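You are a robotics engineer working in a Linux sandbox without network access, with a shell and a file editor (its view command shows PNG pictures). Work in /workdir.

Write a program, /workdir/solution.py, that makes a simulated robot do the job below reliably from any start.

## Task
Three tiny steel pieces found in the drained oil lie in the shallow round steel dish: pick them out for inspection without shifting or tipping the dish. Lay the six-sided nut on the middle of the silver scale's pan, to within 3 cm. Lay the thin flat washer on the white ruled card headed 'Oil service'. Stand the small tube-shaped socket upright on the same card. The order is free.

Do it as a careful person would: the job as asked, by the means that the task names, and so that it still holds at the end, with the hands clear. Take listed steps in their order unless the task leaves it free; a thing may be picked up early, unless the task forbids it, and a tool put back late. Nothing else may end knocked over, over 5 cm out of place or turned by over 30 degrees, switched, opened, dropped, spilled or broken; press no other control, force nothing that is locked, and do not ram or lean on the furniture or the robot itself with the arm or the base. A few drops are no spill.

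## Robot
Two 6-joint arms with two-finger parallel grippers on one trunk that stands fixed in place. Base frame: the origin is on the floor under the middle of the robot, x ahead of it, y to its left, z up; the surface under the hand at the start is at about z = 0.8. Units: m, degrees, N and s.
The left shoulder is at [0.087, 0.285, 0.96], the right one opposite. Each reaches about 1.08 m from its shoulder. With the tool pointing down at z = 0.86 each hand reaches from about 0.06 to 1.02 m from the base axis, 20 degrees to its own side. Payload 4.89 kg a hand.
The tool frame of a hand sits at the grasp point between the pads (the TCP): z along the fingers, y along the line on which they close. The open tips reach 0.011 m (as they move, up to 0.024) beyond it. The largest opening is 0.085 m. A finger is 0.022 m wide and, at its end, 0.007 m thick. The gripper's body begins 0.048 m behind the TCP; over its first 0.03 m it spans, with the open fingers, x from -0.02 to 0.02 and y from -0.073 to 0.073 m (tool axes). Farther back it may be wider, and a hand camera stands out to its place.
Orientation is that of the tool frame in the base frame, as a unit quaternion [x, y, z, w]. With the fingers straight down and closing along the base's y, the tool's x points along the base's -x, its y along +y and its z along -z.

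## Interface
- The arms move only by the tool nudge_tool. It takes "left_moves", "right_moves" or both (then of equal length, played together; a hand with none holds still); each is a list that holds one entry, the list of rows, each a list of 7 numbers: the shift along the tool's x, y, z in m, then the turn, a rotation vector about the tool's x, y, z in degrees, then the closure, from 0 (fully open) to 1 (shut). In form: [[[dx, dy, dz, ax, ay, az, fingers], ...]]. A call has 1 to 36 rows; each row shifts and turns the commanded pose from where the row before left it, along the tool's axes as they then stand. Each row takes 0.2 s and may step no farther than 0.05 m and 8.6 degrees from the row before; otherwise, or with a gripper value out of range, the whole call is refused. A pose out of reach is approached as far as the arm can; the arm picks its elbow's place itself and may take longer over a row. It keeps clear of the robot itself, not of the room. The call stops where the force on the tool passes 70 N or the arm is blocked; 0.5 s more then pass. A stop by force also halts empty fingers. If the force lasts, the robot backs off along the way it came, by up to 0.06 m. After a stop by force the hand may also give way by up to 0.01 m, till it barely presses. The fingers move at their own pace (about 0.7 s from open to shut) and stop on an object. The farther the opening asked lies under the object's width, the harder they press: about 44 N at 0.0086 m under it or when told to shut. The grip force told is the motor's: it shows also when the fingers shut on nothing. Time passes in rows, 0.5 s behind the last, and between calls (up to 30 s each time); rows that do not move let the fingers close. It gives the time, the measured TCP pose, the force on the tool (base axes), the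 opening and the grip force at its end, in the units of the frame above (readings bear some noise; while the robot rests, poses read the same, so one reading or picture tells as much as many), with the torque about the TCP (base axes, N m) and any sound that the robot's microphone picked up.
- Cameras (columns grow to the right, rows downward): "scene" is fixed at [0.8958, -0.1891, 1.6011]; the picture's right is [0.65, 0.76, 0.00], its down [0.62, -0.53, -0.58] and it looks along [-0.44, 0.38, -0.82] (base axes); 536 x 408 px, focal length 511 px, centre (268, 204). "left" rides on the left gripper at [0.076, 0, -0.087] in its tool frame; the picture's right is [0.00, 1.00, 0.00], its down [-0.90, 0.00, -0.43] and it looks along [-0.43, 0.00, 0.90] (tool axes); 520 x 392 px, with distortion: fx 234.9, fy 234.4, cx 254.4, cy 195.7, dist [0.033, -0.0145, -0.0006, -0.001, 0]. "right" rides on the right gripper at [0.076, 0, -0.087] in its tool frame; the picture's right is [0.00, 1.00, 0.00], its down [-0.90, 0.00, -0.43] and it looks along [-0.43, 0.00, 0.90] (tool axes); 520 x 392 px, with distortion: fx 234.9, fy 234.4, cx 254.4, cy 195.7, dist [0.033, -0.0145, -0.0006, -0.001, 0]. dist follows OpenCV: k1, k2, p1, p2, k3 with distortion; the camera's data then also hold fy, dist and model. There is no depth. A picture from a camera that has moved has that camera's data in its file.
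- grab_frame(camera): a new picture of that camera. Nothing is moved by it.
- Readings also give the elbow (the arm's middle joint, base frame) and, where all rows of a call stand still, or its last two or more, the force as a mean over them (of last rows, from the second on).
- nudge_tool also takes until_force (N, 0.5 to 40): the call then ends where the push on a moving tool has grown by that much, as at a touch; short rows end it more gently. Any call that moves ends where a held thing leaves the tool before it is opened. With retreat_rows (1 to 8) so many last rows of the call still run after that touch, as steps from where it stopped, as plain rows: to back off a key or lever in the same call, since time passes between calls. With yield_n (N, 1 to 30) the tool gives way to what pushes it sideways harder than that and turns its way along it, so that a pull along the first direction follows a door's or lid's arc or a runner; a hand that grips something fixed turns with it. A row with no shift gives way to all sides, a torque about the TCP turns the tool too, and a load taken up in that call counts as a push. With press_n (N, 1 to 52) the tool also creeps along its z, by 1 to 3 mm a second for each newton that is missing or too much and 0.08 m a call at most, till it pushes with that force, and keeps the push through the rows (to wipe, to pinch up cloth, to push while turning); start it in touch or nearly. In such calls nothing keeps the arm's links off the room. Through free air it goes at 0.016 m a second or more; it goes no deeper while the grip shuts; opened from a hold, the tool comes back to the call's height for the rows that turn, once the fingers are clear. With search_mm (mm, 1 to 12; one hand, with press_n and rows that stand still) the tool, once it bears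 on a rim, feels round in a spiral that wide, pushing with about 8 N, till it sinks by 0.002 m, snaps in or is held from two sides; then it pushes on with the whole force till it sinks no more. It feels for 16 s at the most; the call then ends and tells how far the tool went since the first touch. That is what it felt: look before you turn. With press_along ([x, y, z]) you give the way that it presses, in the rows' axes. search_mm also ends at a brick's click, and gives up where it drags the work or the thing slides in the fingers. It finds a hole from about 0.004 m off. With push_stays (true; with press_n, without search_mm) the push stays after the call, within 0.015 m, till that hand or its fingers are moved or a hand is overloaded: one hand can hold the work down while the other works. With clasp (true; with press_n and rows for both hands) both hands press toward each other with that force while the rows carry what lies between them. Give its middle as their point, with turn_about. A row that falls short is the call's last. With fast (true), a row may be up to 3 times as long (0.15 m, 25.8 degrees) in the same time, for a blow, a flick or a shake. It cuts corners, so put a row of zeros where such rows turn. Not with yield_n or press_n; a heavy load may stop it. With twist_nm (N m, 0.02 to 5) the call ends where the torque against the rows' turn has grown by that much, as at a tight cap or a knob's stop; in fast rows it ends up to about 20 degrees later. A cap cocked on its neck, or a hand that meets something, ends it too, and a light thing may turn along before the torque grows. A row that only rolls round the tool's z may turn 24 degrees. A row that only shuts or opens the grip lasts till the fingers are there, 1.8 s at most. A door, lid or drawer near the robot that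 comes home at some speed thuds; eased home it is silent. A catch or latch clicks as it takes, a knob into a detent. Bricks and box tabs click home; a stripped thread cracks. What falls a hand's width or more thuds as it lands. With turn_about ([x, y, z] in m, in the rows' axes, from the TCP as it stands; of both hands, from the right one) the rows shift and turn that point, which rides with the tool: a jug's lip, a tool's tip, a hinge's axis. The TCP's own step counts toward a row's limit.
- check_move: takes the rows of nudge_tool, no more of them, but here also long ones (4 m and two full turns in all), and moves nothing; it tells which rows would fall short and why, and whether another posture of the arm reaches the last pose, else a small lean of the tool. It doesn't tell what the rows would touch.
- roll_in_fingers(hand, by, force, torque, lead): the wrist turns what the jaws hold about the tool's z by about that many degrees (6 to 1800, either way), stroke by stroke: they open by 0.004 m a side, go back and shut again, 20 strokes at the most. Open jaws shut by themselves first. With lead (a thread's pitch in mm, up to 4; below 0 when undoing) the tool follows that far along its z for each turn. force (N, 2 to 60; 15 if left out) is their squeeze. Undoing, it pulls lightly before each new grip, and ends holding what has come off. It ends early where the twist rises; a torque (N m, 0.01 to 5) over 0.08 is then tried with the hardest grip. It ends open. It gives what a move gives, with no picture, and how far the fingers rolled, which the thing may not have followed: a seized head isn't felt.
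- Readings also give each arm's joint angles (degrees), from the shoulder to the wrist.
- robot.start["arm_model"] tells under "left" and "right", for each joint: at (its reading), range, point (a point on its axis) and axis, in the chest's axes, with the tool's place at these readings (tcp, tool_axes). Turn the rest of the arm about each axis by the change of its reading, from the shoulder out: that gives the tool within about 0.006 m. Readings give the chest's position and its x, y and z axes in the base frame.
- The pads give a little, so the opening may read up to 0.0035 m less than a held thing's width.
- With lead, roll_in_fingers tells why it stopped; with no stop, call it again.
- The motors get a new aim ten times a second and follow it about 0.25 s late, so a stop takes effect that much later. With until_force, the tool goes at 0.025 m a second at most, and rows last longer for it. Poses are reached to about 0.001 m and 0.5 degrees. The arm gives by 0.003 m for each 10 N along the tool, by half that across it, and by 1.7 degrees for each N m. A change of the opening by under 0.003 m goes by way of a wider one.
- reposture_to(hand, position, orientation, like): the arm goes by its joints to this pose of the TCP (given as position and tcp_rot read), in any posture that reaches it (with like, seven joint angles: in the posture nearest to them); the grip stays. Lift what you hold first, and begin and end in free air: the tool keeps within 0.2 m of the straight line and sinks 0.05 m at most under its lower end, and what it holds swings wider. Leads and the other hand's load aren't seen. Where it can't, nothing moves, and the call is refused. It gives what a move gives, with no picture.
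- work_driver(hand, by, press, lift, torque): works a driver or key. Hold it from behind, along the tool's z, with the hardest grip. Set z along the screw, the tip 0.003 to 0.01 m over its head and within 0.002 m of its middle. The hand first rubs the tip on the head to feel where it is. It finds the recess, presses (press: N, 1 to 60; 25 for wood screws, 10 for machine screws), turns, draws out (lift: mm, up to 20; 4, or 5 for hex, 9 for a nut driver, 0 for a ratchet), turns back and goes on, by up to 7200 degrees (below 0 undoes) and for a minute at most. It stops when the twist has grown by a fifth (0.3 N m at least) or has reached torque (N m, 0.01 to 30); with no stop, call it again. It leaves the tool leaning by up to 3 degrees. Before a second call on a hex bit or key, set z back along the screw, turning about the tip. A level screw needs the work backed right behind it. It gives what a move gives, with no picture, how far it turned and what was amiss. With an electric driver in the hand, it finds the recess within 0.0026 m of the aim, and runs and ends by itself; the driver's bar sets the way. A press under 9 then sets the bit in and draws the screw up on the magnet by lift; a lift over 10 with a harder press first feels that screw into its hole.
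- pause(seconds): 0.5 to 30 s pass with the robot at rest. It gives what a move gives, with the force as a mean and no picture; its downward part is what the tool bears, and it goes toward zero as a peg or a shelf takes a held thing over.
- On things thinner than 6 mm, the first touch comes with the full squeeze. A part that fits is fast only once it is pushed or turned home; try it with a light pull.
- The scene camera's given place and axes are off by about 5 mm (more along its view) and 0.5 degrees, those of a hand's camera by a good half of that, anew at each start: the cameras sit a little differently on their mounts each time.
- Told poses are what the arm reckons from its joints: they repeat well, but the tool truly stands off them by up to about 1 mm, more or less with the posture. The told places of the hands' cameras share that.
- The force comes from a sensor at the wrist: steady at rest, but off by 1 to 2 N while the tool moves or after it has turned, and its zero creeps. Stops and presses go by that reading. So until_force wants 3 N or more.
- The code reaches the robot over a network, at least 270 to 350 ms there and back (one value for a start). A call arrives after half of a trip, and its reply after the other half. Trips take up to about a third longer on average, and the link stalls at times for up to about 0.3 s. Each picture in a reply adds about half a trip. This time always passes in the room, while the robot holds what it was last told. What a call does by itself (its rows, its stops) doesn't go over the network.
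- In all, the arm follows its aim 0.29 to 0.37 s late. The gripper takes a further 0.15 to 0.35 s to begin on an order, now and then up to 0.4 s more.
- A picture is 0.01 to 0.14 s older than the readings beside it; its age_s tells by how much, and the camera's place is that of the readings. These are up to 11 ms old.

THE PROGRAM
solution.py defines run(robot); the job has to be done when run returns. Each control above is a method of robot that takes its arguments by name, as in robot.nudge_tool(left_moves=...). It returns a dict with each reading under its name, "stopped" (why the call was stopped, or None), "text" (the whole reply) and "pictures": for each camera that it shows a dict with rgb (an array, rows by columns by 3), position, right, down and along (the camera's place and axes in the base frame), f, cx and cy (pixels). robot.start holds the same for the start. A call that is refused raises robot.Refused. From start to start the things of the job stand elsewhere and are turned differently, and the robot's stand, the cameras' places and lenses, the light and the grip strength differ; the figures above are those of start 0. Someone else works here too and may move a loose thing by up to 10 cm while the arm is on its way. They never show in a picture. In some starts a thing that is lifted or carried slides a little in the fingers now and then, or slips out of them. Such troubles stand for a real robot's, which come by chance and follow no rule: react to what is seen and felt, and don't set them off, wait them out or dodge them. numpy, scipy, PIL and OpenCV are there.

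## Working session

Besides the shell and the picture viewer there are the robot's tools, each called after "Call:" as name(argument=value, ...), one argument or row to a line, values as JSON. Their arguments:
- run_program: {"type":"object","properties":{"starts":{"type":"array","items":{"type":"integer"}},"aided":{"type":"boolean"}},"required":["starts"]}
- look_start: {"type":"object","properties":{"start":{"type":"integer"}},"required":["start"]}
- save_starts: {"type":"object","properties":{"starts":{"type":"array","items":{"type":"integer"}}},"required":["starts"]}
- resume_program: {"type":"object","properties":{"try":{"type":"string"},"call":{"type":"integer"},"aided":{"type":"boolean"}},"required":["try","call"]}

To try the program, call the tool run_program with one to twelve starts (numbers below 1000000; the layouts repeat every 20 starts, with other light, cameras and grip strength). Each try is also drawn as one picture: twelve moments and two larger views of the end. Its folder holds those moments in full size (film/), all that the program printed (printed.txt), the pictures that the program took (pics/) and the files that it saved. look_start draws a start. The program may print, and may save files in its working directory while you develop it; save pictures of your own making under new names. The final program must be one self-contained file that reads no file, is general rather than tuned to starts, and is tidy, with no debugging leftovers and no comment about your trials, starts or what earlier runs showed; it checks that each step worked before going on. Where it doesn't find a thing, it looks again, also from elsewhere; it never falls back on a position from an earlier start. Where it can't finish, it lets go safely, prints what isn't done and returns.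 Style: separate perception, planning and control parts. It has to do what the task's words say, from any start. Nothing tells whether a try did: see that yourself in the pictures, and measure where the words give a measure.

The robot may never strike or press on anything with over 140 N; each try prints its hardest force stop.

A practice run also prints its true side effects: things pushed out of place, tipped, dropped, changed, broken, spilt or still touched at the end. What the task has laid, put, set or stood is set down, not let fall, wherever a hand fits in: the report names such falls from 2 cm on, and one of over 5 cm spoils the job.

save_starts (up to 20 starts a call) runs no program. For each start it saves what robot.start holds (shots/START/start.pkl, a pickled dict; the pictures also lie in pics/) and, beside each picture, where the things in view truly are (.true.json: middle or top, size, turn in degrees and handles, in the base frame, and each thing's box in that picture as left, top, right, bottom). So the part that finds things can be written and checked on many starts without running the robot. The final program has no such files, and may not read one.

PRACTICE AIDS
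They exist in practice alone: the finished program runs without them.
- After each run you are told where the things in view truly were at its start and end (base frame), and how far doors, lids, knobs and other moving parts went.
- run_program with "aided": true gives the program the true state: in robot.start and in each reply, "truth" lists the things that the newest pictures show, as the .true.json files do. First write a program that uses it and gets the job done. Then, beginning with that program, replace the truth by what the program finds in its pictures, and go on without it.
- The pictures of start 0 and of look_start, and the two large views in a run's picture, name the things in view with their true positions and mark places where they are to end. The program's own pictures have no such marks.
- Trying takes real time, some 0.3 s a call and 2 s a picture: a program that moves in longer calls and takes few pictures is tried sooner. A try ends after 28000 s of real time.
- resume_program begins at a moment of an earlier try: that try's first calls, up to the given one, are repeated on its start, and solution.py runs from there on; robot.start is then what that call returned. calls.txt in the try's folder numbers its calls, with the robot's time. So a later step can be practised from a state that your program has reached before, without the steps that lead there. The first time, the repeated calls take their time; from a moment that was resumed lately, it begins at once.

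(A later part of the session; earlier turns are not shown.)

View /workdir/dev/m_scene0.png

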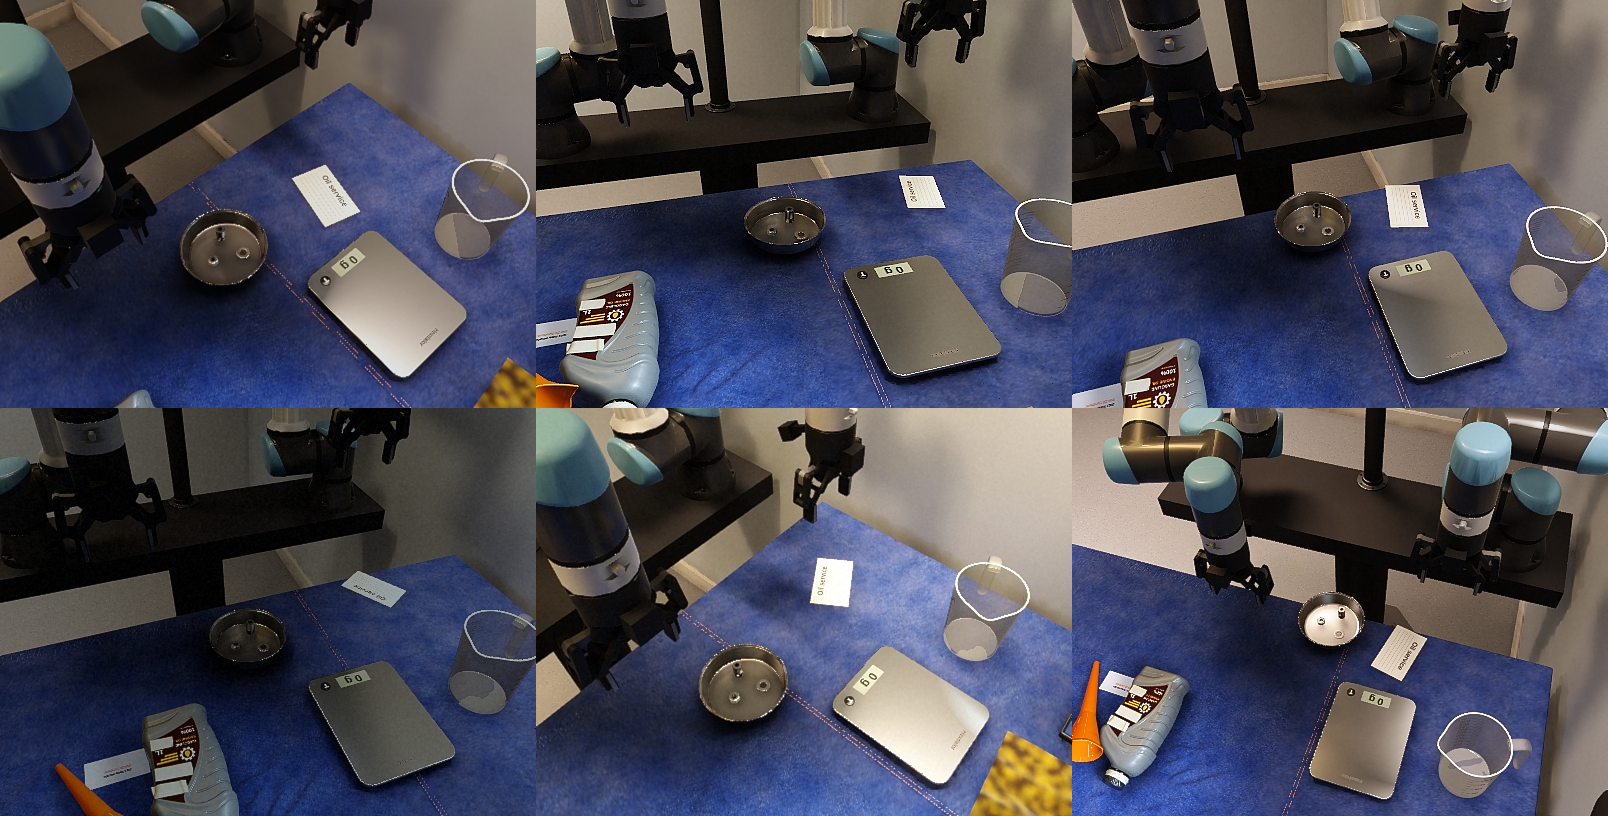

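View /workdir/dev/m_scene1.png

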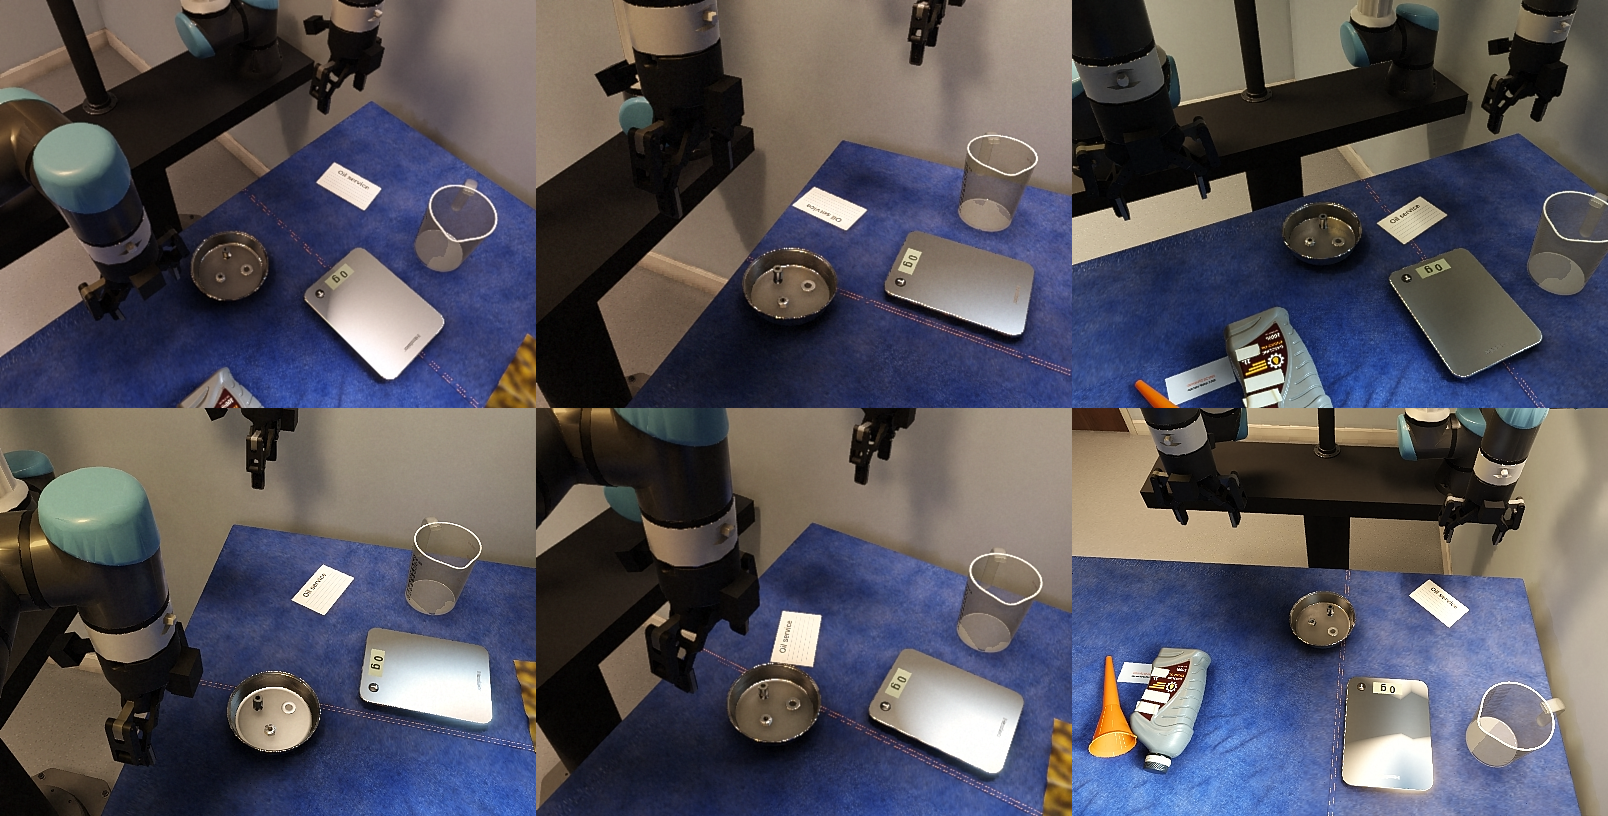

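View /workdir/dev/m_scene2.png

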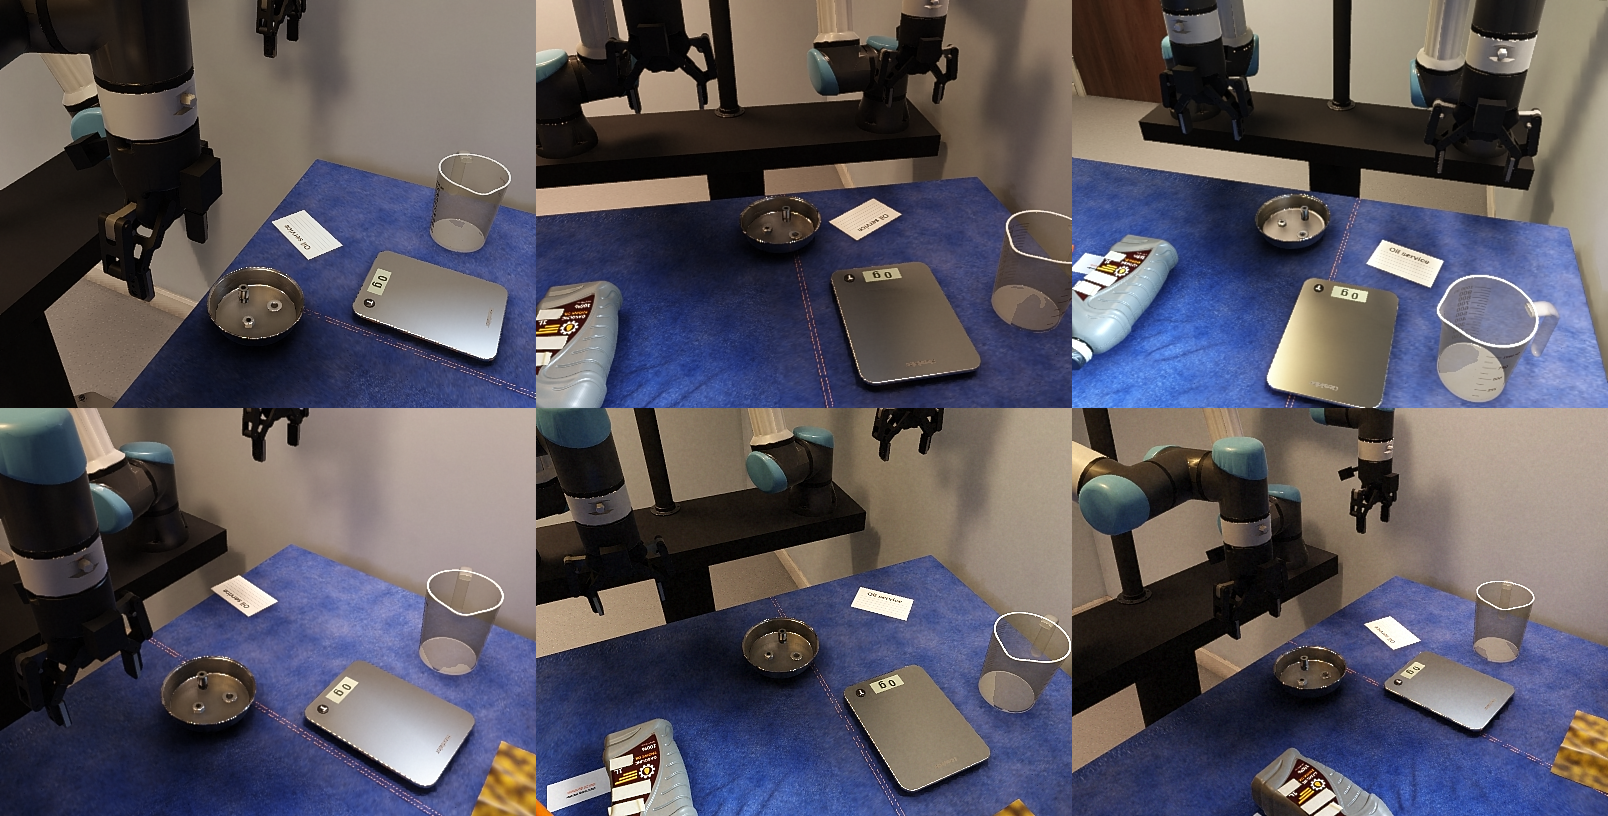

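```bash
cd /workdir; cat > dev/tr.py <<'E'
import json,pickle,glob
def truth(n):
    T={}
    for c in ['scene','left','right']:
        for t in json.load(open(f'/workdir/shots/{n}/pics/000_{c}.true.json'))['things']:
            T.setdefault(t['name'],t)
    return T
def start(n): return pickle.load(open(f'/workdir/shots/{n}/start.pkl','rb'))
E
python -c "
import sys; sys.path.insert(0,'dev')
from tr import *
for n in range(20):
    T=truth(n); s=start(n)
    print('---',n,s['left_position'],s['right_position'],s['pictures']['scene']['position'],s['pictures']['scene']['f'],s['pictures']['left']['f'],s['chest position'])
    for k in ['steel parts dish','nut','washer','wrench socket','index card','kitchen scale','kitchen scale pan','measuring jug']:
        t=T.get(k)
        if t: print('  ',k,t.get('centre',t.get('top')),t['size'],t['yaw'],t.get('tilt'),t.get('foot_top_z'))
        else: print('  ',k,None)
    print('   ',[k for k in T if k not in ['steel parts dish','nut','washer','wrench socket','index card','kitchen scale','kitchen scale pan','measuring jug'] and 'tape strip' not in k])
"
```

```text
--- 0 [0.4322, 0.3565, 1.0445] [0.5442, -0.1339, 1.0626] [ 0.8958 -0.1891  1.6011] 511.4 234.9 [-0.0001, 0.0001, 0.9602]
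   steel parts dish [0.511, 0.05, 0.821] [0.15, 0.146, 0.042] -90.0 0 [0.8, 0.842]
   nut [0.511, 0.025, 0.818] [0.019, 0.016, 0.008] -90.0 0 [0.814, 0.822]
   washer [0.531, 0.075, 0.815] [0.024, 0.024, 0.003] -90.0 0 [0.814, 0.817]
   wrench socket [0.481, 0.065, 0.828] [0.018, 0.018, 0.028] -90.0 0 [0.814, 0.842]
   index card [0.528, 0.28, 0.801] [0.127, 0.076, 0.002] -14.0 0 [0.8, 0.802]
   kitchen scale [0.751, 0.2, 0.809] [0.17, 0.22, 0.018] -90.0 0 [0.8, 0.818]
   kitchen scale pan [0.769, 0.2, 0.818] [0.146, 0.14] -90.0 None None
   measuring jug [0.751, 0.42, 0.872] [0.173, 0.12, 0.145] 110.0 0 [0.8, 0.945]
    ['taped engine oil bottle', 'oil type note', 'long funnel', 'kitchen scale tare button', 'oil bottle cap']
--- 1 [0.5279, 0.3308, 1.1028] [0.5421, -0.1418, 1.0536] [ 1.26   -0.0901  1.3601] 483.7 234.9 [0.0, -0.0001, 0.96]
   steel parts dish [0.57, 0.05, 0.821] [0.15, 0.146, 0.042] -90.0 0 [0.8, 0.842]
   nut [0.57, 0.025, 0.818] [0.019, 0.016, 0.008] -90.0 0 [0.814, 0.822]
   washer [0.59, 0.075, 0.815] [0.024, 0.024, 0.003] -90.0 0 [0.814, 0.817]
   wrench socket [0.54, 0.065, 0.828] [0.018, 0.018, 0.028] -90.0 0 [0.814, 0.842]
   index card [0.488, 0.366, 0.801] [0.127, 0.076, 0.002] 164.0 0 [0.8, 0.802]
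   kitchen scale [0.81, 0.2, 0.809] [0.17, 0.22, 0.018] -90.0 0 [0.8, 0.818]
   kitchen scale pan [0.828, 0.2, 0.818] [0.146, 0.14] -90.0 None None
   measuring jug [0.81, 0.42, 0.872] [0.173, 0.12, 0.145] 110.0 0 [0.8, 0.945]
    ['taped engine oil bottle', 'oil type note', 'kitchen scale tare button', 'long funnel', 'oil bottle cap']
--- 2 [0.4295, 0.3595, 1.0514] [0.5485, -0.1131, 1.0906] [ 1.0712 -0.0674  1.4743] 449.0 234.9 [-0.0002, -0.0, 0.9601]
   steel parts dish [0.467, 0.05, 0.821] [0.15, 0.146, 0.042] -90.0 0 [0.8, 0.842]
   nut [0.467, 0.025, 0.818] [0.019, 0.016, 0.008] -90.0 0 [0.814, 0.822]
   washer [0.487, 0.075, 0.815] [0.024, 0.024, 0.003] -90.0 0 [0.814, 0.817]
   wrench socket [0.437, 0.065, 0.828] [0.018, 0.018, 0.028] -90.0 0 [0.814, 0.842]
   index card [0.45, 0.256, 0.801] [0.127, 0.076, 0.002] -15.0 0 [0.8, 0.802]
   kitchen scale [0.707, 0.2, 0.809] [0.17, 0.22, 0.018] -90.0 0 [0.8, 0.818]
   kitchen scale pan [0.725, 0.2, 0.818] [0.146, 0.14] -90.0 None None
   measuring jug [0.707, 0.42, 0.872] [0.173, 0.12, 0.145] 110.0 0 [0.8, 0.945]
    ['taped engine oil bottle', 'kitchen scale tare button', 'oil type note', 'long funnel']
--- 3 [0.506, 0.2417, 1.1237] [0.5843, -0.2063, 1.0827] [ 1.203  -0.1974  1.4524] 458.7 234.9 [0.0001, 0.0001, 0.96]
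   steel parts dish [0.58, -0.011, 0.821] [0.15, 0.146, 0.042] -90.0 0 [0.8, 0.842]
   nut [0.58, -0.036, 0.818] [0.019, 0.016, 0.008] -90.0 0 [0.814, 0.822]
   washer [0.6, 0.014, 0.815] [0.024, 0.024, 0.003] -90.0 0 [0.814, 0.817]
   wrench socket [0.55, 0.004, 0.828] [0.018, 0.018, 0.028] -90.0 0 [0.814, 0.842]
   index card [0.491, 0.324, 0.801] [0.127, 0.076, 0.002] -149.0 0 [0.8, 0.802]
   kitchen scale None
   kitchen scale pan [0.838, 0.139, 0.818] [0.146, 0.14] -90.0 None None
   measuring jug [0.82, 0.359, 0.872] [0.173, 0.12, 0.145] 110.0 0 [0.8, 0.945]
    ['oil type note', 'taped engine oil bottle', 'long funnel', 'kitchen scale tare button']
--- 4 [0.5191, 0.3181, 1.0341] [0.5537, -0.0888, 1.0703] [ 0.9221 -0.2249  1.5765] 500.2 234.9 [-0.0, 0.0001, 0.96]
   steel parts dish [0.558, 0.05, 0.821] [0.15, 0.146, 0.042] -90.0 0 [0.8, 0.842]
   nut [0.558, 0.025, 0.818] [0.019, 0.016, 0.008] -90.0 0 [0.814, 0.822]
   washer [0.578, 0.075, 0.815] [0.024, 0.024, 0.003] -90.0 0 [0.814, 0.817]
   wrench socket [0.528, 0.065, 0.828] [0.018, 0.018, 0.028] -90.0 0 [0.814, 0.842]
   index card [0.513, 0.354, 0.801] [0.127, 0.076, 0.002] 122.0 0 [0.8, 0.802]
   kitchen scale [0.798, 0.2, 0.809] [0.17, 0.22, 0.018] -90.0 0 [0.8, 0.818]
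   kitchen scale pan [0.816, 0.2, 0.818] [0.146, 0.14] -90.0 None None
   measuring jug [0.798, 0.42, 0.872] [0.173, 0.12, 0.145] 110.0 0 [0.8, 0.945]
    ['taped engine oil bottle', 'kitchen scale tare button', 'oil type note', 'oil bottle cap', 'long funnel']
--- 5 [0.4802, 0.2891, 1.1222] [0.5526, -0.0926, 1.0284] [1.1091 0.3022 1.8769] 560.5 234.9 [-0.0001, -0.0001, 0.9597]
   steel parts dish [0.431, 0.05, 0.821] [0.15, 0.146, 0.042] -90.0 0 [0.8, 0.842]
   nut [0.431, 0.025, 0.818] [0.019, 0.016, 0.008] -90.0 0 [0.814, 0.822]
   washer [0.451, 0.075, 0.815] [0.024, 0.024, 0.003] -90.0 0 [0.814, 0.817]
   wrench socket [0.401, 0.065, 0.828] [0.018, 0.018, 0.028] -90.0 0 [0.814, 0.842]
   index card [0.447, 0.216, 0.801] [0.127, 0.076, 0.002] -13.0 0 [0.8, 0.802]
   kitchen scale [0.671, 0.2, 0.809] [0.17, 0.22, 0.018] -90.0 0 [0.8, 0.818]
   kitchen scale pan [0.689, 0.2, 0.818] [0.146, 0.14] -90.0 None None
   measuring jug [0.671, 0.42, 0.872] [0.173, 0.12, 0.145] 110.0 0 [0.8, 0.945]
    ['kitchen scale tare button', 'taped engine oil bottle', 'oil type note', 'long funnel', 'oil bottle cap']
--- 6 [0.5078, 0.2368, 1.0781] [0.568, -0.2238, 1.0255] [ 0.8824 -0.2739  1.619 ] 451.5 234.9 [0.0, 0.0, 0.9599]
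   steel parts dish [0.53, -0.056, 0.821] [0.15, 0.146, 0.042] -90.0 0 [0.8, 0.842]
   nut [0.53, -0.081, 0.818] [0.019, 0.016, 0.008] -90.0 0 [0.814, 0.822]
   washer [0.55, -0.031, 0.815] [0.024, 0.024, 0.003] -90.0 0 [0.814, 0.817]
   wrench socket [0.5, -0.041, 0.828] [0.018, 0.018, 0.028] -90.0 0 [0.814, 0.842]
   index card [0.537, 0.286, 0.801] [0.127, 0.076, 0.002] 11.0 0 [0.8, 0.802]
   kitchen scale [0.77, 0.094, 0.809] [0.17, 0.22, 0.018] -90.0 0 [0.8, 0.818]
   kitchen scale pan [0.788, 0.094, 0.818] [0.146, 0.14] -90.0 None None
   measuring jug [0.77, 0.314, 0.872] [0.173, 0.12, 0.145] 110.0 0 [0.8, 0.945]
    ['taped engine oil bottle', 'oil type note', 'long funnel', 'kitchen scale tare button', 'oil bottle cap']
--- 7 [0.5682, 0.4793, 1.0965] [0.4717, -0.0549, 1.1271] [ 0.7514 -0.4001  1.4468] 517.2 234.9 [0.0, 0.0, 0.96]
   steel parts dish [0.495, 0.1, 0.821] [0.15, 0.146, 0.042] -90.0 0 [0.8, 0.842]
   nut [0.495, 0.075, 0.818] [0.019, 0.016, 0.008] -90.0 0 [0.814, 0.822]
   washer [0.515, 0.125, 0.815] [0.024, 0.024, 0.003] -90.0 0 [0.814, 0.817]
   wrench socket [0.465, 0.115, 0.828] [0.018, 0.018, 0.028] -90.0 0 [0.814, 0.842]
   index card [0.459, 0.343, 0.801] [0.127, 0.076, 0.002] 170.0 0 [0.8, 0.802]
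   kitchen scale [0.735, 0.25, 0.809] [0.17, 0.22, 0.018] -90.0 0 [0.8, 0.818]
   kitchen scale pan [0.753, 0.25, 0.818] [0.146, 0.14] -90.0 None None
   measuring jug [0.735, 0.47, 0.872] [0.173, 0.12, 0.145] 110.0 0 [0.8, 0.945]
    ['kitchen scale tare button', 'taped engine oil bottle']
--- 8 [0.6072, 0.2757, 1.034] [0.6332, -0.3045, 1.0893] [ 1.1093 -0.2848  1.458 ] 471.7 234.9 [-0.0, -0.0001, 0.9598]
   steel parts dish [0.53, -0.059, 0.821] [0.15, 0.146, 0.042] -90.0 0 [0.8, 0.842]
   nut [0.53, -0.084, 0.818] [0.019, 0.016, 0.008] -90.0 0 [0.814, 0.822]
   washer [0.55, -0.034, 0.815] [0.024, 0.024, 0.003] -90.0 0 [0.814, 0.817]
   wrench socket [0.5, -0.044, 0.828] [0.018, 0.018, 0.028] -90.0 0 [0.814, 0.842]
   index card [0.545, 0.134, 0.801] [0.127, 0.076, 0.002] 105.0 0 [0.8, 0.802]
   kitchen scale [0.77, 0.091, 0.809] [0.17, 0.22, 0.018] -90.0 0 [0.8, 0.818]
   kitchen scale pan [0.788, 0.091, 0.818] [0.146, 0.14] -90.0 None None
   measuring jug [0.77, 0.311, 0.872] [0.173, 0.12, 0.145] 110.0 0 [0.8, 0.945]
    ['taped engine oil bottle', 'oil type note', 'long funnel', 'kitchen scale tare button', 'oil bottle cap']
--- 9 [0.5484, 0.4397, 1.0609] [0.5556, -0.0751, 1.0619] [ 0.7477 -0.3326  1.5615] 523.7 234.9 [-0.0001, 0.0, 0.9599]
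   steel parts dish [0.644, 0.1, 0.821] [0.15, 0.146, 0.042] -90.0 0 [0.8, 0.842]
   nut [0.644, 0.075, 0.818] [0.019, 0.016, 0.008] -90.0 0 [0.814, 0.822]
   washer [0.664, 0.125, 0.815] [0.024, 0.024, 0.003] -90.0 0 [0.814, 0.817]
   wrench socket [0.614, 0.115, 0.828] [0.018, 0.018, 0.028] -90.0 0 [0.814, 0.842]
   index card [0.674, 0.429, 0.801] [0.127, 0.076, 0.002] 70.0 0 [0.8, 0.802]
   kitchen scale None
   kitchen scale pan [0.902, 0.25, 0.818] [0.146, 0.14] -90.0 None None
   measuring jug [0.884, 0.47, 0.872] [0.173, 0.12, 0.145] 110.0 0 [0.8, 0.945]
    ['taped engine oil bottle', 'oil type note', 'kitchen scale tare button', 'long funnel']
--- 10 [0.5238, 0.4006, 1.0793] [0.5547, -0.0791, 1.1027] [ 0.8111 -0.3445  1.5297] 520.2 234.9 [0.0002, 0.0001, 0.9601]
   steel parts dish [0.54, 0.05, 0.821] [0.15, 0.146, 0.042] -90.0 0 [0.8, 0.842]
   nut [0.54, 0.025, 0.818] [0.019, 0.016, 0.008] -90.0 0 [0.814, 0.822]
   washer [0.56, 0.075, 0.815] [0.024, 0.024, 0.003] -90.0 0 [0.814, 0.817]
   wrench socket [0.51, 0.065, 0.828] [0.018, 0.018, 0.028] -90.0 0 [0.814, 0.842]
   index card [0.487, 0.213, 0.801] [0.127, 0.076, 0.002] 112.0 0 [0.8, 0.802]
   kitchen scale [0.78, 0.2, 0.809] [0.17, 0.22, 0.018] -90.0 0 [0.8, 0.818]
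   kitchen scale pan [0.798, 0.2, 0.818] [0.146, 0.14] -90.0 None None
   measuring jug [0.78, 0.42, 0.872] [0.173, 0.12, 0.145] 110.0 0 [0.8, 0.945]
    ['taped engine oil bottle', 'kitchen scale tare button', 'oil type note', 'oil bottle cap', 'long funnel']
--- 11 [0.534, 0.3451, 1.0325] [0.5987, -0.1434, 1.1101] [1.1246 0.1205 1.6078] 407.3 234.9 [-0.0, -0.0, 0.9601]
   steel parts dish [0.615, 0.05, 0.821] [0.15, 0.146, 0.042] -90.0 0 [0.8, 0.842]
   nut [0.615, 0.025, 0.818] [0.019, 0.016, 0.008] -90.0 0 [0.814, 0.822]
   washer [0.635, 0.075, 0.815] [0.024, 0.024, 0.003] -90.0 0 [0.814, 0.817]
   wrench socket [0.585, 0.065, 0.828] [0.018, 0.018, 0.028] -90.0 0 [0.814, 0.842]
   index card [0.526, 0.326, 0.801] [0.127, 0.076, 0.002] 46.0 0 [0.8, 0.802]
   kitchen scale [0.855, 0.2, 0.809] [0.17, 0.22, 0.018] -90.0 0 [0.8, 0.818]
   kitchen scale pan [0.873, 0.2, 0.818] [0.146, 0.14] -90.0 None None
   measuring jug [0.855, 0.42, 0.872] [0.173, 0.12, 0.145] 110.0 0 [0.8, 0.945]
    ['taped engine oil bottle', 'kitchen scale tare button', 'oil type note', 'long funnel']
--- 12 [0.417, 0.4267, 1.1254] [0.5499, -0.1048, 1.0989] [ 0.8064 -0.412   1.4543] 537.5 234.9 [-0.0001, 0.0001, 0.96]
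   steel parts dish [0.533, 0.1, 0.821] [0.15, 0.146, 0.042] -90.0 0 [0.8, 0.842]
   nut [0.533, 0.075, 0.818] [0.019, 0.016, 0.008] -90.0 0 [0.814, 0.822]
   washer [0.553, 0.125, 0.815] [0.024, 0.024, 0.003] -90.0 0 [0.814, 0.817]
   wrench socket [0.503, 0.115, 0.828] [0.018, 0.018, 0.028] -90.0 0 [0.814, 0.842]
   index card [0.52, 0.33, 0.801] [0.127, 0.076, 0.002] 148.0 0 [0.8, 0.802]
   kitchen scale None
   kitchen scale pan [0.791, 0.25, 0.818] [0.146, 0.14] -90.0 None None
   measuring jug [0.773, 0.47, 0.872] [0.173, 0.12, 0.145] 110.0 0 [0.8, 0.945]
    ['taped engine oil bottle', 'oil type note', 'kitchen scale tare button']
--- 13 [0.4434, 0.3427, 1.0221] [0.5543, -0.0797, 1.0871] [1.2331 0.0093 1.3491] 470.2 234.9 [0.0, 0.0001, 0.9599]
   steel parts dish [0.53, 0.079, 0.821] [0.15, 0.146, 0.042] -90.0 0 [0.8, 0.842]
   nut [0.53, 0.054, 0.818] [0.019, 0.016, 0.008] -90.0 0 [0.814, 0.822]
   washer [0.55, 0.104, 0.815] [0.024, 0.024, 0.003] -90.0 0 [0.814, 0.817]
   wrench socket [0.5, 0.094, 0.828] [0.018, 0.018, 0.028] -90.0 0 [0.814, 0.842]
   index card [0.503, 0.252, 0.801] [0.127, 0.076, 0.002] -59.0 0 [0.8, 0.802]
   kitchen scale [0.77, 0.229, 0.809] [0.17, 0.22, 0.018] -90.0 0 [0.8, 0.818]
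   kitchen scale pan [0.788, 0.229, 0.818] [0.146, 0.14] -90.0 None None
   measuring jug [0.77, 0.449, 0.872] [0.173, 0.12, 0.145] 110.0 0 [0.8, 0.945]
    ['kitchen scale tare button', 'taped engine oil bottle', 'oil type note']
--- 14 [0.6295, 0.3559, 1.0678] [0.5911, -0.0665, 1.0563] [1.2026 0.2947 1.4138] 455.0 234.9 [-0.0001, 0.0001, 0.9597]
   steel parts dish [0.53, 0.042, 0.821] [0.15, 0.146, 0.042] -90.0 0 [0.8, 0.842]
   nut [0.53, 0.017, 0.818] [0.019, 0.016, 0.008] -90.0 0 [0.814, 0.822]
   washer [0.55, 0.067, 0.815] [0.024, 0.024, 0.003] -90.0 0 [0.814, 0.817]
   wrench socket [0.5, 0.057, 0.828] [0.018, 0.018, 0.028] -90.0 0 [0.814, 0.842]
   index card [0.568, 0.276, 0.801] [0.127, 0.076, 0.002] 75.0 0 [0.8, 0.802]
   kitchen scale [0.77, 0.192, 0.809] [0.17, 0.22, 0.018] -90.0 0 [0.8, 0.818]
   kitchen scale pan [0.788, 0.192, 0.818] [0.146, 0.14] -90.0 None None
   measuring jug [0.77, 0.413, 0.872] [0.173, 0.12, 0.145] 110.0 0 [0.8, 0.945]
    ['taped engine oil bottle', 'kitchen scale tare button', 'oil type note', 'long funnel', 'oil bottle cap']
--- 15 [0.4457, 0.3993, 1.119] [0.6033, -0.1054, 1.0311] [ 1.0138 -0.3145  1.4615] 542.8 234.9 [0.0, 0.0001, 0.9599]
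   steel parts dish [0.55, 0.1, 0.821] [0.15, 0.146, 0.042] -90.0 0 [0.8, 0.842]
   nut [0.55, 0.075, 0.818] [0.019, 0.016, 0.008] -90.0 0 [0.814, 0.822]
   washer [0.57, 0.125, 0.815] [0.024, 0.024, 0.003] -90.0 0 [0.814, 0.817]
   wrench socket [0.52, 0.115, 0.828] [0.018, 0.018, 0.028] -90.0 0 [0.814, 0.842]
   index card [0.387, 0.365, 0.801] [0.127, 0.076, 0.002] 170.0 0 [0.8, 0.802]
   kitchen scale None
   kitchen scale pan [0.808, 0.25, 0.818] [0.146, 0.14] -90.0 None None
   measuring jug [0.79, 0.47, 0.872] [0.173, 0.12, 0.145] 110.0 0 [0.8, 0.945]
    ['taped engine oil bottle', 'oil type note', 'long funnel', 'oil bottle cap', 'kitchen scale tare button']
--- 16 [0.4607, 0.4418, 1.1086] [0.6146, -0.1389, 1.0204] [ 1.2165 -0.1153  1.4735] 453.7 234.9 [0.0, 0.0001, 0.9599]
   steel parts dish [0.625, 0.1, 0.821] [0.15, 0.146, 0.042] -90.0 0 [0.8, 0.842]
   nut [0.625, 0.075, 0.818] [0.019, 0.016, 0.008] -90.0 0 [0.814, 0.822]
   washer [0.645, 0.125, 0.815] [0.024, 0.024, 0.003] -90.0 0 [0.814, 0.817]
   wrench socket [0.595, 0.115, 0.828] [0.018, 0.018, 0.028] -90.0 0 [0.814, 0.842]
   index card [0.558, 0.374, 0.801] [0.127, 0.076, 0.002] 45.0 0 [0.8, 0.802]
   kitchen scale None
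   kitchen scale pan [0.883, 0.25, 0.818] [0.146, 0.14] -90.0 None None
   measuring jug None
    ['taped engine oil bottle', 'oil type note', 'long funnel', 'oil bottle cap', 'kitchen scale tare button']
--- 17 [0.458, 0.3233, 1.0448] [0.5447, -0.1318, 1.0245] [ 1.1764 -0.6831  1.5135] 560.5 234.9 [0.0, -0.0, 0.96]
   steel parts dish [0.53, 0.016, 0.821] [0.15, 0.146, 0.042] -90.0 0 [0.8, 0.842]
   nut [0.53, -0.009, 0.818] [0.019, 0.016, 0.008] -90.0 0 [0.814, 0.822]
   washer [0.55, 0.041, 0.815] [0.024, 0.024, 0.003] -90.0 0 [0.814, 0.817]
   wrench socket [0.5, 0.031, 0.828] [0.018, 0.018, 0.028] -90.0 0 [0.814, 0.842]
   index card [0.55, 0.283, 0.801] [0.127, 0.076, 0.002] 158.0 0 [0.8, 0.802]
   kitchen scale [0.77, 0.166, 0.809] [0.17, 0.22, 0.018] -90.0 0 [0.8, 0.818]
   kitchen scale pan [0.788, 0.166, 0.818] [0.146, 0.14] -90.0 None None
   measuring jug [0.77, 0.386, 0.872] [0.173, 0.12, 0.145] 110.0 0 [0.8, 0.945]
    ['taped engine oil bottle', 'oil type note', 'kitchen scale tare button', 'long funnel', 'oil bottle cap']
--- 18 [0.5816, 0.2371, 1.0525] [0.6293, -0.2644, 1.1037] [ 0.2871 -0.3953  1.5795] 560.5 234.9 [-0.0001, -0.0001, 0.9598]
   steel parts dish [0.58, -0.023, 0.821] [0.15, 0.146, 0.042] -90.0 0 [0.8, 0.842]
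   nut [0.58, -0.048, 0.818] [0.019, 0.016, 0.008] -90.0 0 [0.814, 0.822]
   washer [0.6, 0.002, 0.815] [0.024, 0.024, 0.003] -90.0 0 [0.814, 0.817]
   wrench socket [0.55, -0.008, 0.828] [0.018, 0.018, 0.028] -90.0 0 [0.814, 0.842]
   index card [0.632, 0.191, 0.801] [0.127, 0.076, 0.002] 94.0 0 [0.8, 0.802]
   kitchen scale [0.82, 0.127, 0.809] [0.17, 0.22, 0.018] -90.0 0 [0.8, 0.818]
   kitchen scale pan [0.838, 0.127, 0.818] [0.146, 0.14] -90.0 None None
   measuring jug [0.82, 0.347, 0.872] [0.173, 0.12, 0.145] 110.0 0 [0.8, 0.945]
    ['kitchen scale tare button', 'taped engine oil bottle', 'oil type note', 'long funnel', 'oil bottle cap']
--- 19 [0.5987, 0.3889, 1.07] [0.5782, -0.1669, 1.1011] [ 1.0003 -0.1585  1.5884] 443.4 234.9 [-0.0, 0.0, 0.9597]
   steel parts dish [0.53, -0.032, 0.821] [0.15, 0.146, 0.042] -90.0 0 [0.8, 0.842]
   nut [0.53, -0.057, 0.818] [0.019, 0.016, 0.008] -90.0 0 [0.814, 0.822]
   washer [0.55, -0.007, 0.815] [0.024, 0.024, 0.003] -90.0 0 [0.814, 0.817]
   wrench socket [0.5, -0.017, 0.828] [0.018, 0.018, 0.028] -90.0 0 [0.814, 0.842]
   index card [0.579, 0.34, 0.801] [0.127, 0.076, 0.002] -152.0 0 [0.8, 0.802]
   kitchen scale [0.77, 0.118, 0.809] [0.17, 0.22, 0.018] -90.0 0 [0.8, 0.818]
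   kitchen scale pan [0.788, 0.118, 0.818] [0.146, 0.14] -90.0 None None
   measuring jug [0.77, 0.338, 0.872] [0.173, 0.12, 0.145] 110.0 0 [0.8, 0.945]
    ['taped engine oil bottle', 'oil type note', 'kitchen scale tare button', 'long funnel', 'oil bottle cap']
```

```bash
cd /workdir; cat > dev/base.py <<'E'
import numpy as np, pickle
from scipy.spatial.transform import Rotation as Rot
def down(yaw=0., pitch=0.):
    return Rot.from_euler('z', yaw, degrees=True) * Rot.from_quat([0,1,0,0]) * Rot.from_euler('y', pitch, degrees=True)
class Arm:
    def __init__(s, robot, side):
        s.robot, s.side, s.r, s.g = robot, side, robot.start, 0.
        s.n=0
    @property
    def p(s): return np.array(s.r[s.side+'_position'])
    @property
    def R(s): return Rot.from_quat(s.r[s.side+'_tcp_rot'])
    def rows(s, rows, **k):
        s.r = s.robot.nudge_tool(**{s.side+'_moves':[rows]}, **k)
        r=s.r
        print(f"t={r['clock']:.1f}", s.side, r[s.side+'_position'], r[s.side+'_tcp_rot'], 'F',r[s.side+'_force'], 'w',r[s.side+'_width'], r[s.side+'_finger_force'], r['stopped'], list(r.get('pictures',{})))
        return s.r
    def go(s, p, R=None, g=None, step=0.04, **k):
        if g is not None: s.g=g
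        R0=s.R; R = R0 if R is None else R
        d=np.array(p)-s.p; rv=(R0.inv()*R).as_rotvec(degrees=True)
        n=int(max(1,np.ceil(np.linalg.norm(d)/step),np.ceil(np.linalg.norm(rv)/8)))
        rows=[]
        for i in range(n):
            Ri=R0*Rot.from_rotvec(rv*i/n,degrees=True)
            rows.append([*map(float,Ri.inv().apply(d/n)),*map(float,rv/n),s.g])
        for i in range(0,n,36): r=s.rows(rows[i:i+36],**k)
        return r
    def grip(s,g,n=1):
        s.g=g; return s.rows([[0,0,0,0,0,0,g]]*n)
    def look(s,cam=None):
        r=s.robot.grab_frame(camera=cam or s.side)
        return r
def things(r): return {t['name']:t for t in (r['truth']['things'] if isinstance(r['truth'],dict) else r['truth'])}
E
cat dev/base.py > solution.py; cat >> solution.py <<'E'
def run(robot):
    T=things(robot.start)
    L,Rr=Arm(robot,'left'),Arm(robot,'right')
    Rr.go([0.45,-0.42,1.1])
    print(Rr.r['text'])
    d=np.array(T['steel parts dish']['centre'])
    L.go([d[0],d[1],0.97],down(0))
    r=L.look(); print(r['text']); print(r.keys())
    L.go([d[0]+0.02,d[1],0.885],down(0)); L.look()
    L.go([d[0]+0.076,d[1],0.885],down(0)); L.look()
    L.go([d[0],d[1],0.885],down(0))
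    for g in [0.2,0.4,0.5,0.6,0.7,0.8,1.0,0.55]:
        L.grip(g)
        if g in (0.6,1.0): L.look()
    T.update(things(L.look()))
    for name,yaw,goal in [('wrench socket',-30,np.array(T['index card']['centre'])+[0.025,0,0]),('nut',90,T['kitchen scale pan']['top']),('washer',50,np.array(T['index card']['centre'])+[-0.025,0,0])]:
        c=np.array(T[name]['centre'])
        L.go([c[0],c[1],0.885],down(yaw),g=0.55); T.update(things(L.look()))
        c=np.array(T[name]['centre'])
        L.go([c[0],c[1],0.885],down(yaw))
        L.go([c[0],c[1],0.845],step=0.01); L.look()
        r=L.go([c[0],c[1],0.83],step=0.001,until_force=3); print(r['text'])
        L.go(L.p+[0,0,0.001])
        L.grip(1.0); L.look()
        L.go([c[0],c[1],0.885],step=0.01); print(things(L.look()).get(name)); L.look('scene')
        L.go([goal[0],goal[1],0.885],down(0),step=0.02); L.look()
        L.go([goal[0],goal[1],goal[2]+0.032],step=0.01)
        r=L.go([goal[0],goal[1],goal[2]+0.015],step=0.001,until_force=3)
        L.go(L.p+[0,0,0.001])
        L.grip(0.55)
        L.go([goal[0],goal[1],0.885],step=0.01); L.look()
    L.go(L.p+[0,0,0.1]); L.look()
E
```

```text
(no output)
```

Call:
run_program(
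  starts=[0],
  aided=true,
)

```text
start 0: the program ran to its end; ended at 120 s after 81 calls; force stops 0; side effects: none; picture: runs/002_start0/film.png
truly, at the start (base frame, m): nut middle [0.511, 0.025, 0.818], turned -90.0 degrees; kitchen scale pan top [0.769, 0.2, 0.818], turned -90.0 degrees; washer middle [0.531, 0.075, 0.815], turned -90.0 degrees; index card middle [0.528, 0.28, 0.801], turned -14.0 degrees; wrench socket middle [0.481, 0.065, 0.828], turned -90.0 degrees; steel parts dish middle [0.511, 0.05, 0.821], turned -90.0 degrees; short tape strip middle [0.687, -0.26, 0.868], turned -93.0 degrees; long tape strip middle [0.738, -0.252, 0.868], turned -93.0 degrees; taped engine oil bottle middle [0.745, -0.233, 0.835], turned -93.0 degrees; kinked tape strip middle [0.762, -0.262, 0.867], turned -93.0 degrees; oil type note middle [0.661, -0.334, 0.8], its own corners [[0.639, -0.286, 0.8], [0.638, -0.382, 0.802], [0.683, -0.383, 0.8], [0.684, -0.287, 0.8]], 100% lying open; measuring jug middle [0.751, 0.42, 0.872], turned 110.0 degrees; long funnel middle [0.734, -0.358, 0.824], turned 118.0 degrees; kitchen scale tare button middle [0.665, 0.145, 0.819], slid to -0.0 (shut 0.0, open 0.002); oil bottle cap middle [0.857, -0.224, 0.835], turned -93.0 degrees; kitchen scale middle [0.751, 0.2, 0.809], turned -90.0 degrees
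truly, at the end (base frame, m): nut middle [0.769, 0.201, 0.822], turned -179.0 degrees; kitchen scale pan top [0.769, 0.2, 0.818], turned -90.0 degrees; washer middle [0.521, 0.084, 0.815], turned -88.0 degrees; index card middle [0.528, 0.28, 0.801], turned -14.0 degrees; wrench socket middle [0.553, 0.28, 0.816], turned -55.0 degrees; steel parts dish middle [0.511, 0.05, 0.821], turned -90.0 degrees; kitchen scale tare button middle [0.665, 0.145, 0.819], slid to -0.0 (shut 0.0, open 0.002); measuring jug middle [0.751, 0.42, 0.872], turned 110.0 degrees; kitchen scale middle [0.751, 0.2, 0.809], turned -90.0 degrees; oil type note middle [0.661, -0.334, 0.8], its own corners [[0.639, -0.286, 0.8], [0.638, -0.382, 0.802], [0.683, -0.383, 0.8], [0.684, -0.287, 0.8]], 100% lying open; long tape strip middle [0.738, -0.252, 0.868], turned -93.0 degrees; kinked tape strip middle [0.762, -0.262, 0.867], turned -93.0 degrees; taped engine oil bottle middle [0.745, -0.233, 0.835], turned -93.0 degrees; long funnel middle [0.734, -0.358, 0.824], turned 118.0 degrees
truly, parts that move: kitchen scale tare button slides from 0 (shut) to 2 (open) mm: -0 at the start, -0 to -0 on the way, -0 at the end
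the tool changed by as much as was asked; the commanded pose now lies on the row's line, as far along as the tool got []
clock: 96.7
left_position: [0.5315, 0.0751, 0.8367]
left_tcp_rot: [-0.423, 0.906, 0.0, 0.001]
left_force: [0.3, 0.1, 0.8]
left_torque: [-0.04, 0.08, 0.01]
left_width: 0.0384
left_finger_force: 0.2
left_joint angles: [23.0, 25.1, 0.0, 107.7, 132.9, 90.1, 73.1]
left_elbow: [0.2231, 0.3431, 1.3449]
right_position: [0.4496, -0.4199, 1.1002]
right_tcp_rot: [0.0, 1.0, 0.0, 0.002]
right_force: [-0.2, 0.1, 0.2]
right_torque: [-0.02, -0.01, 0.02]
right_width: 0.0852
right_finger_force: 0.0
right_joint angles: [-20.2, -17.3, 0.0, 110.8, 93.6, 89.9, -20.2]
right_elbow: [-0.0559, -0.3698, 1.366]
left joints allow a turn about the tool's z of: [240.0, -100.0]
chest position: [-0.0001, 0.0001, 0.9602]
chest axes: [[1.0, 0.0, 0.0], [0.0, 1.0, 0.0], [0.0, 0.0, 1.0]]
stopped in row 11 (left hand): the force on the tool changed by as much as was asked; the commanded pose now lies on the row's line, as far along as the tool got
t=97.9 left [0.5315, 0.0751, 0.8379] [-0.423, 0.906, -0.001, 0.001] F [0.3, -0.1, 0.5] w 0.0384 0.1 None []
t=99.9 left [0.5312, 0.075, 0.8407] [-0.423, 0.906, 0.001, -0.002] F [-0.1, -0.5, 1.8] w 0.0 31.9 stopped in row 1 (left hand): the held thing left the tool; the commanded pose is now the measured one []
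t=102.3 left [0.531, 0.0748, 0.8851] [-0.423, 0.906, 0.0, -0.002] F [0.1, -0.3, -0.3] w 0.0 32.7 None []
{'name': 'washer', 'centre': [0.521, 0.084, 0.815], 'size': [0.024, 0.024, 0.003], 'yaw': -88.0, 'tilt': 0, 'foot_top_z': [0.814, 0.817]}
t=106.4 left [0.5024, 0.2798, 0.8851] [0.0, 1.0, -0.002, -0.001] F [-3.4, -3.9, -0.8] w 0.0 32.3 None []
t=109.1 left [0.5034, 0.2805, 0.833] [-0.001, 1.0, -0.001, -0.002] F [-3.5, -3.2, -0.7] w 0.0 32.2 None []
t=111.8 left [0.5032, 0.2803, 0.8262] [-0.001, 1.0, -0.001, -0.001] F [0.3, 0.1, 0.2] w 0.0 33.7 stopped in row 10 (left hand): the force on the tool changed by as much as was asked; the commanded pose now lies on the row's line, as far along as the tool got []
t=113.0 left [0.503, 0.2804, 0.8275] [-0.001, 1.0, -0.001, -0.002] F [0.1, 0.1, 0.1] w 0.0 32.2 None []
t=114.8 left [0.5031, 0.2804, 0.8275] [-0.001, 1.0, -0.001, -0.002] F [0.0, -0.2, 0.1] w 0.038 0.1 None []
t=117.0 left [0.5028, 0.2799, 0.8849] [-0.001, 1.0, -0.001, -0.001] F [0.4, -0.5, -0.5] w 0.038 0.1 None []
t=119.1 left [0.5028, 0.2798, 0.9848] [-0.001, 1.0, -0.001, -0.001] F [0.6, -0.5, -0.7] w 0.038 0.0 None []
```

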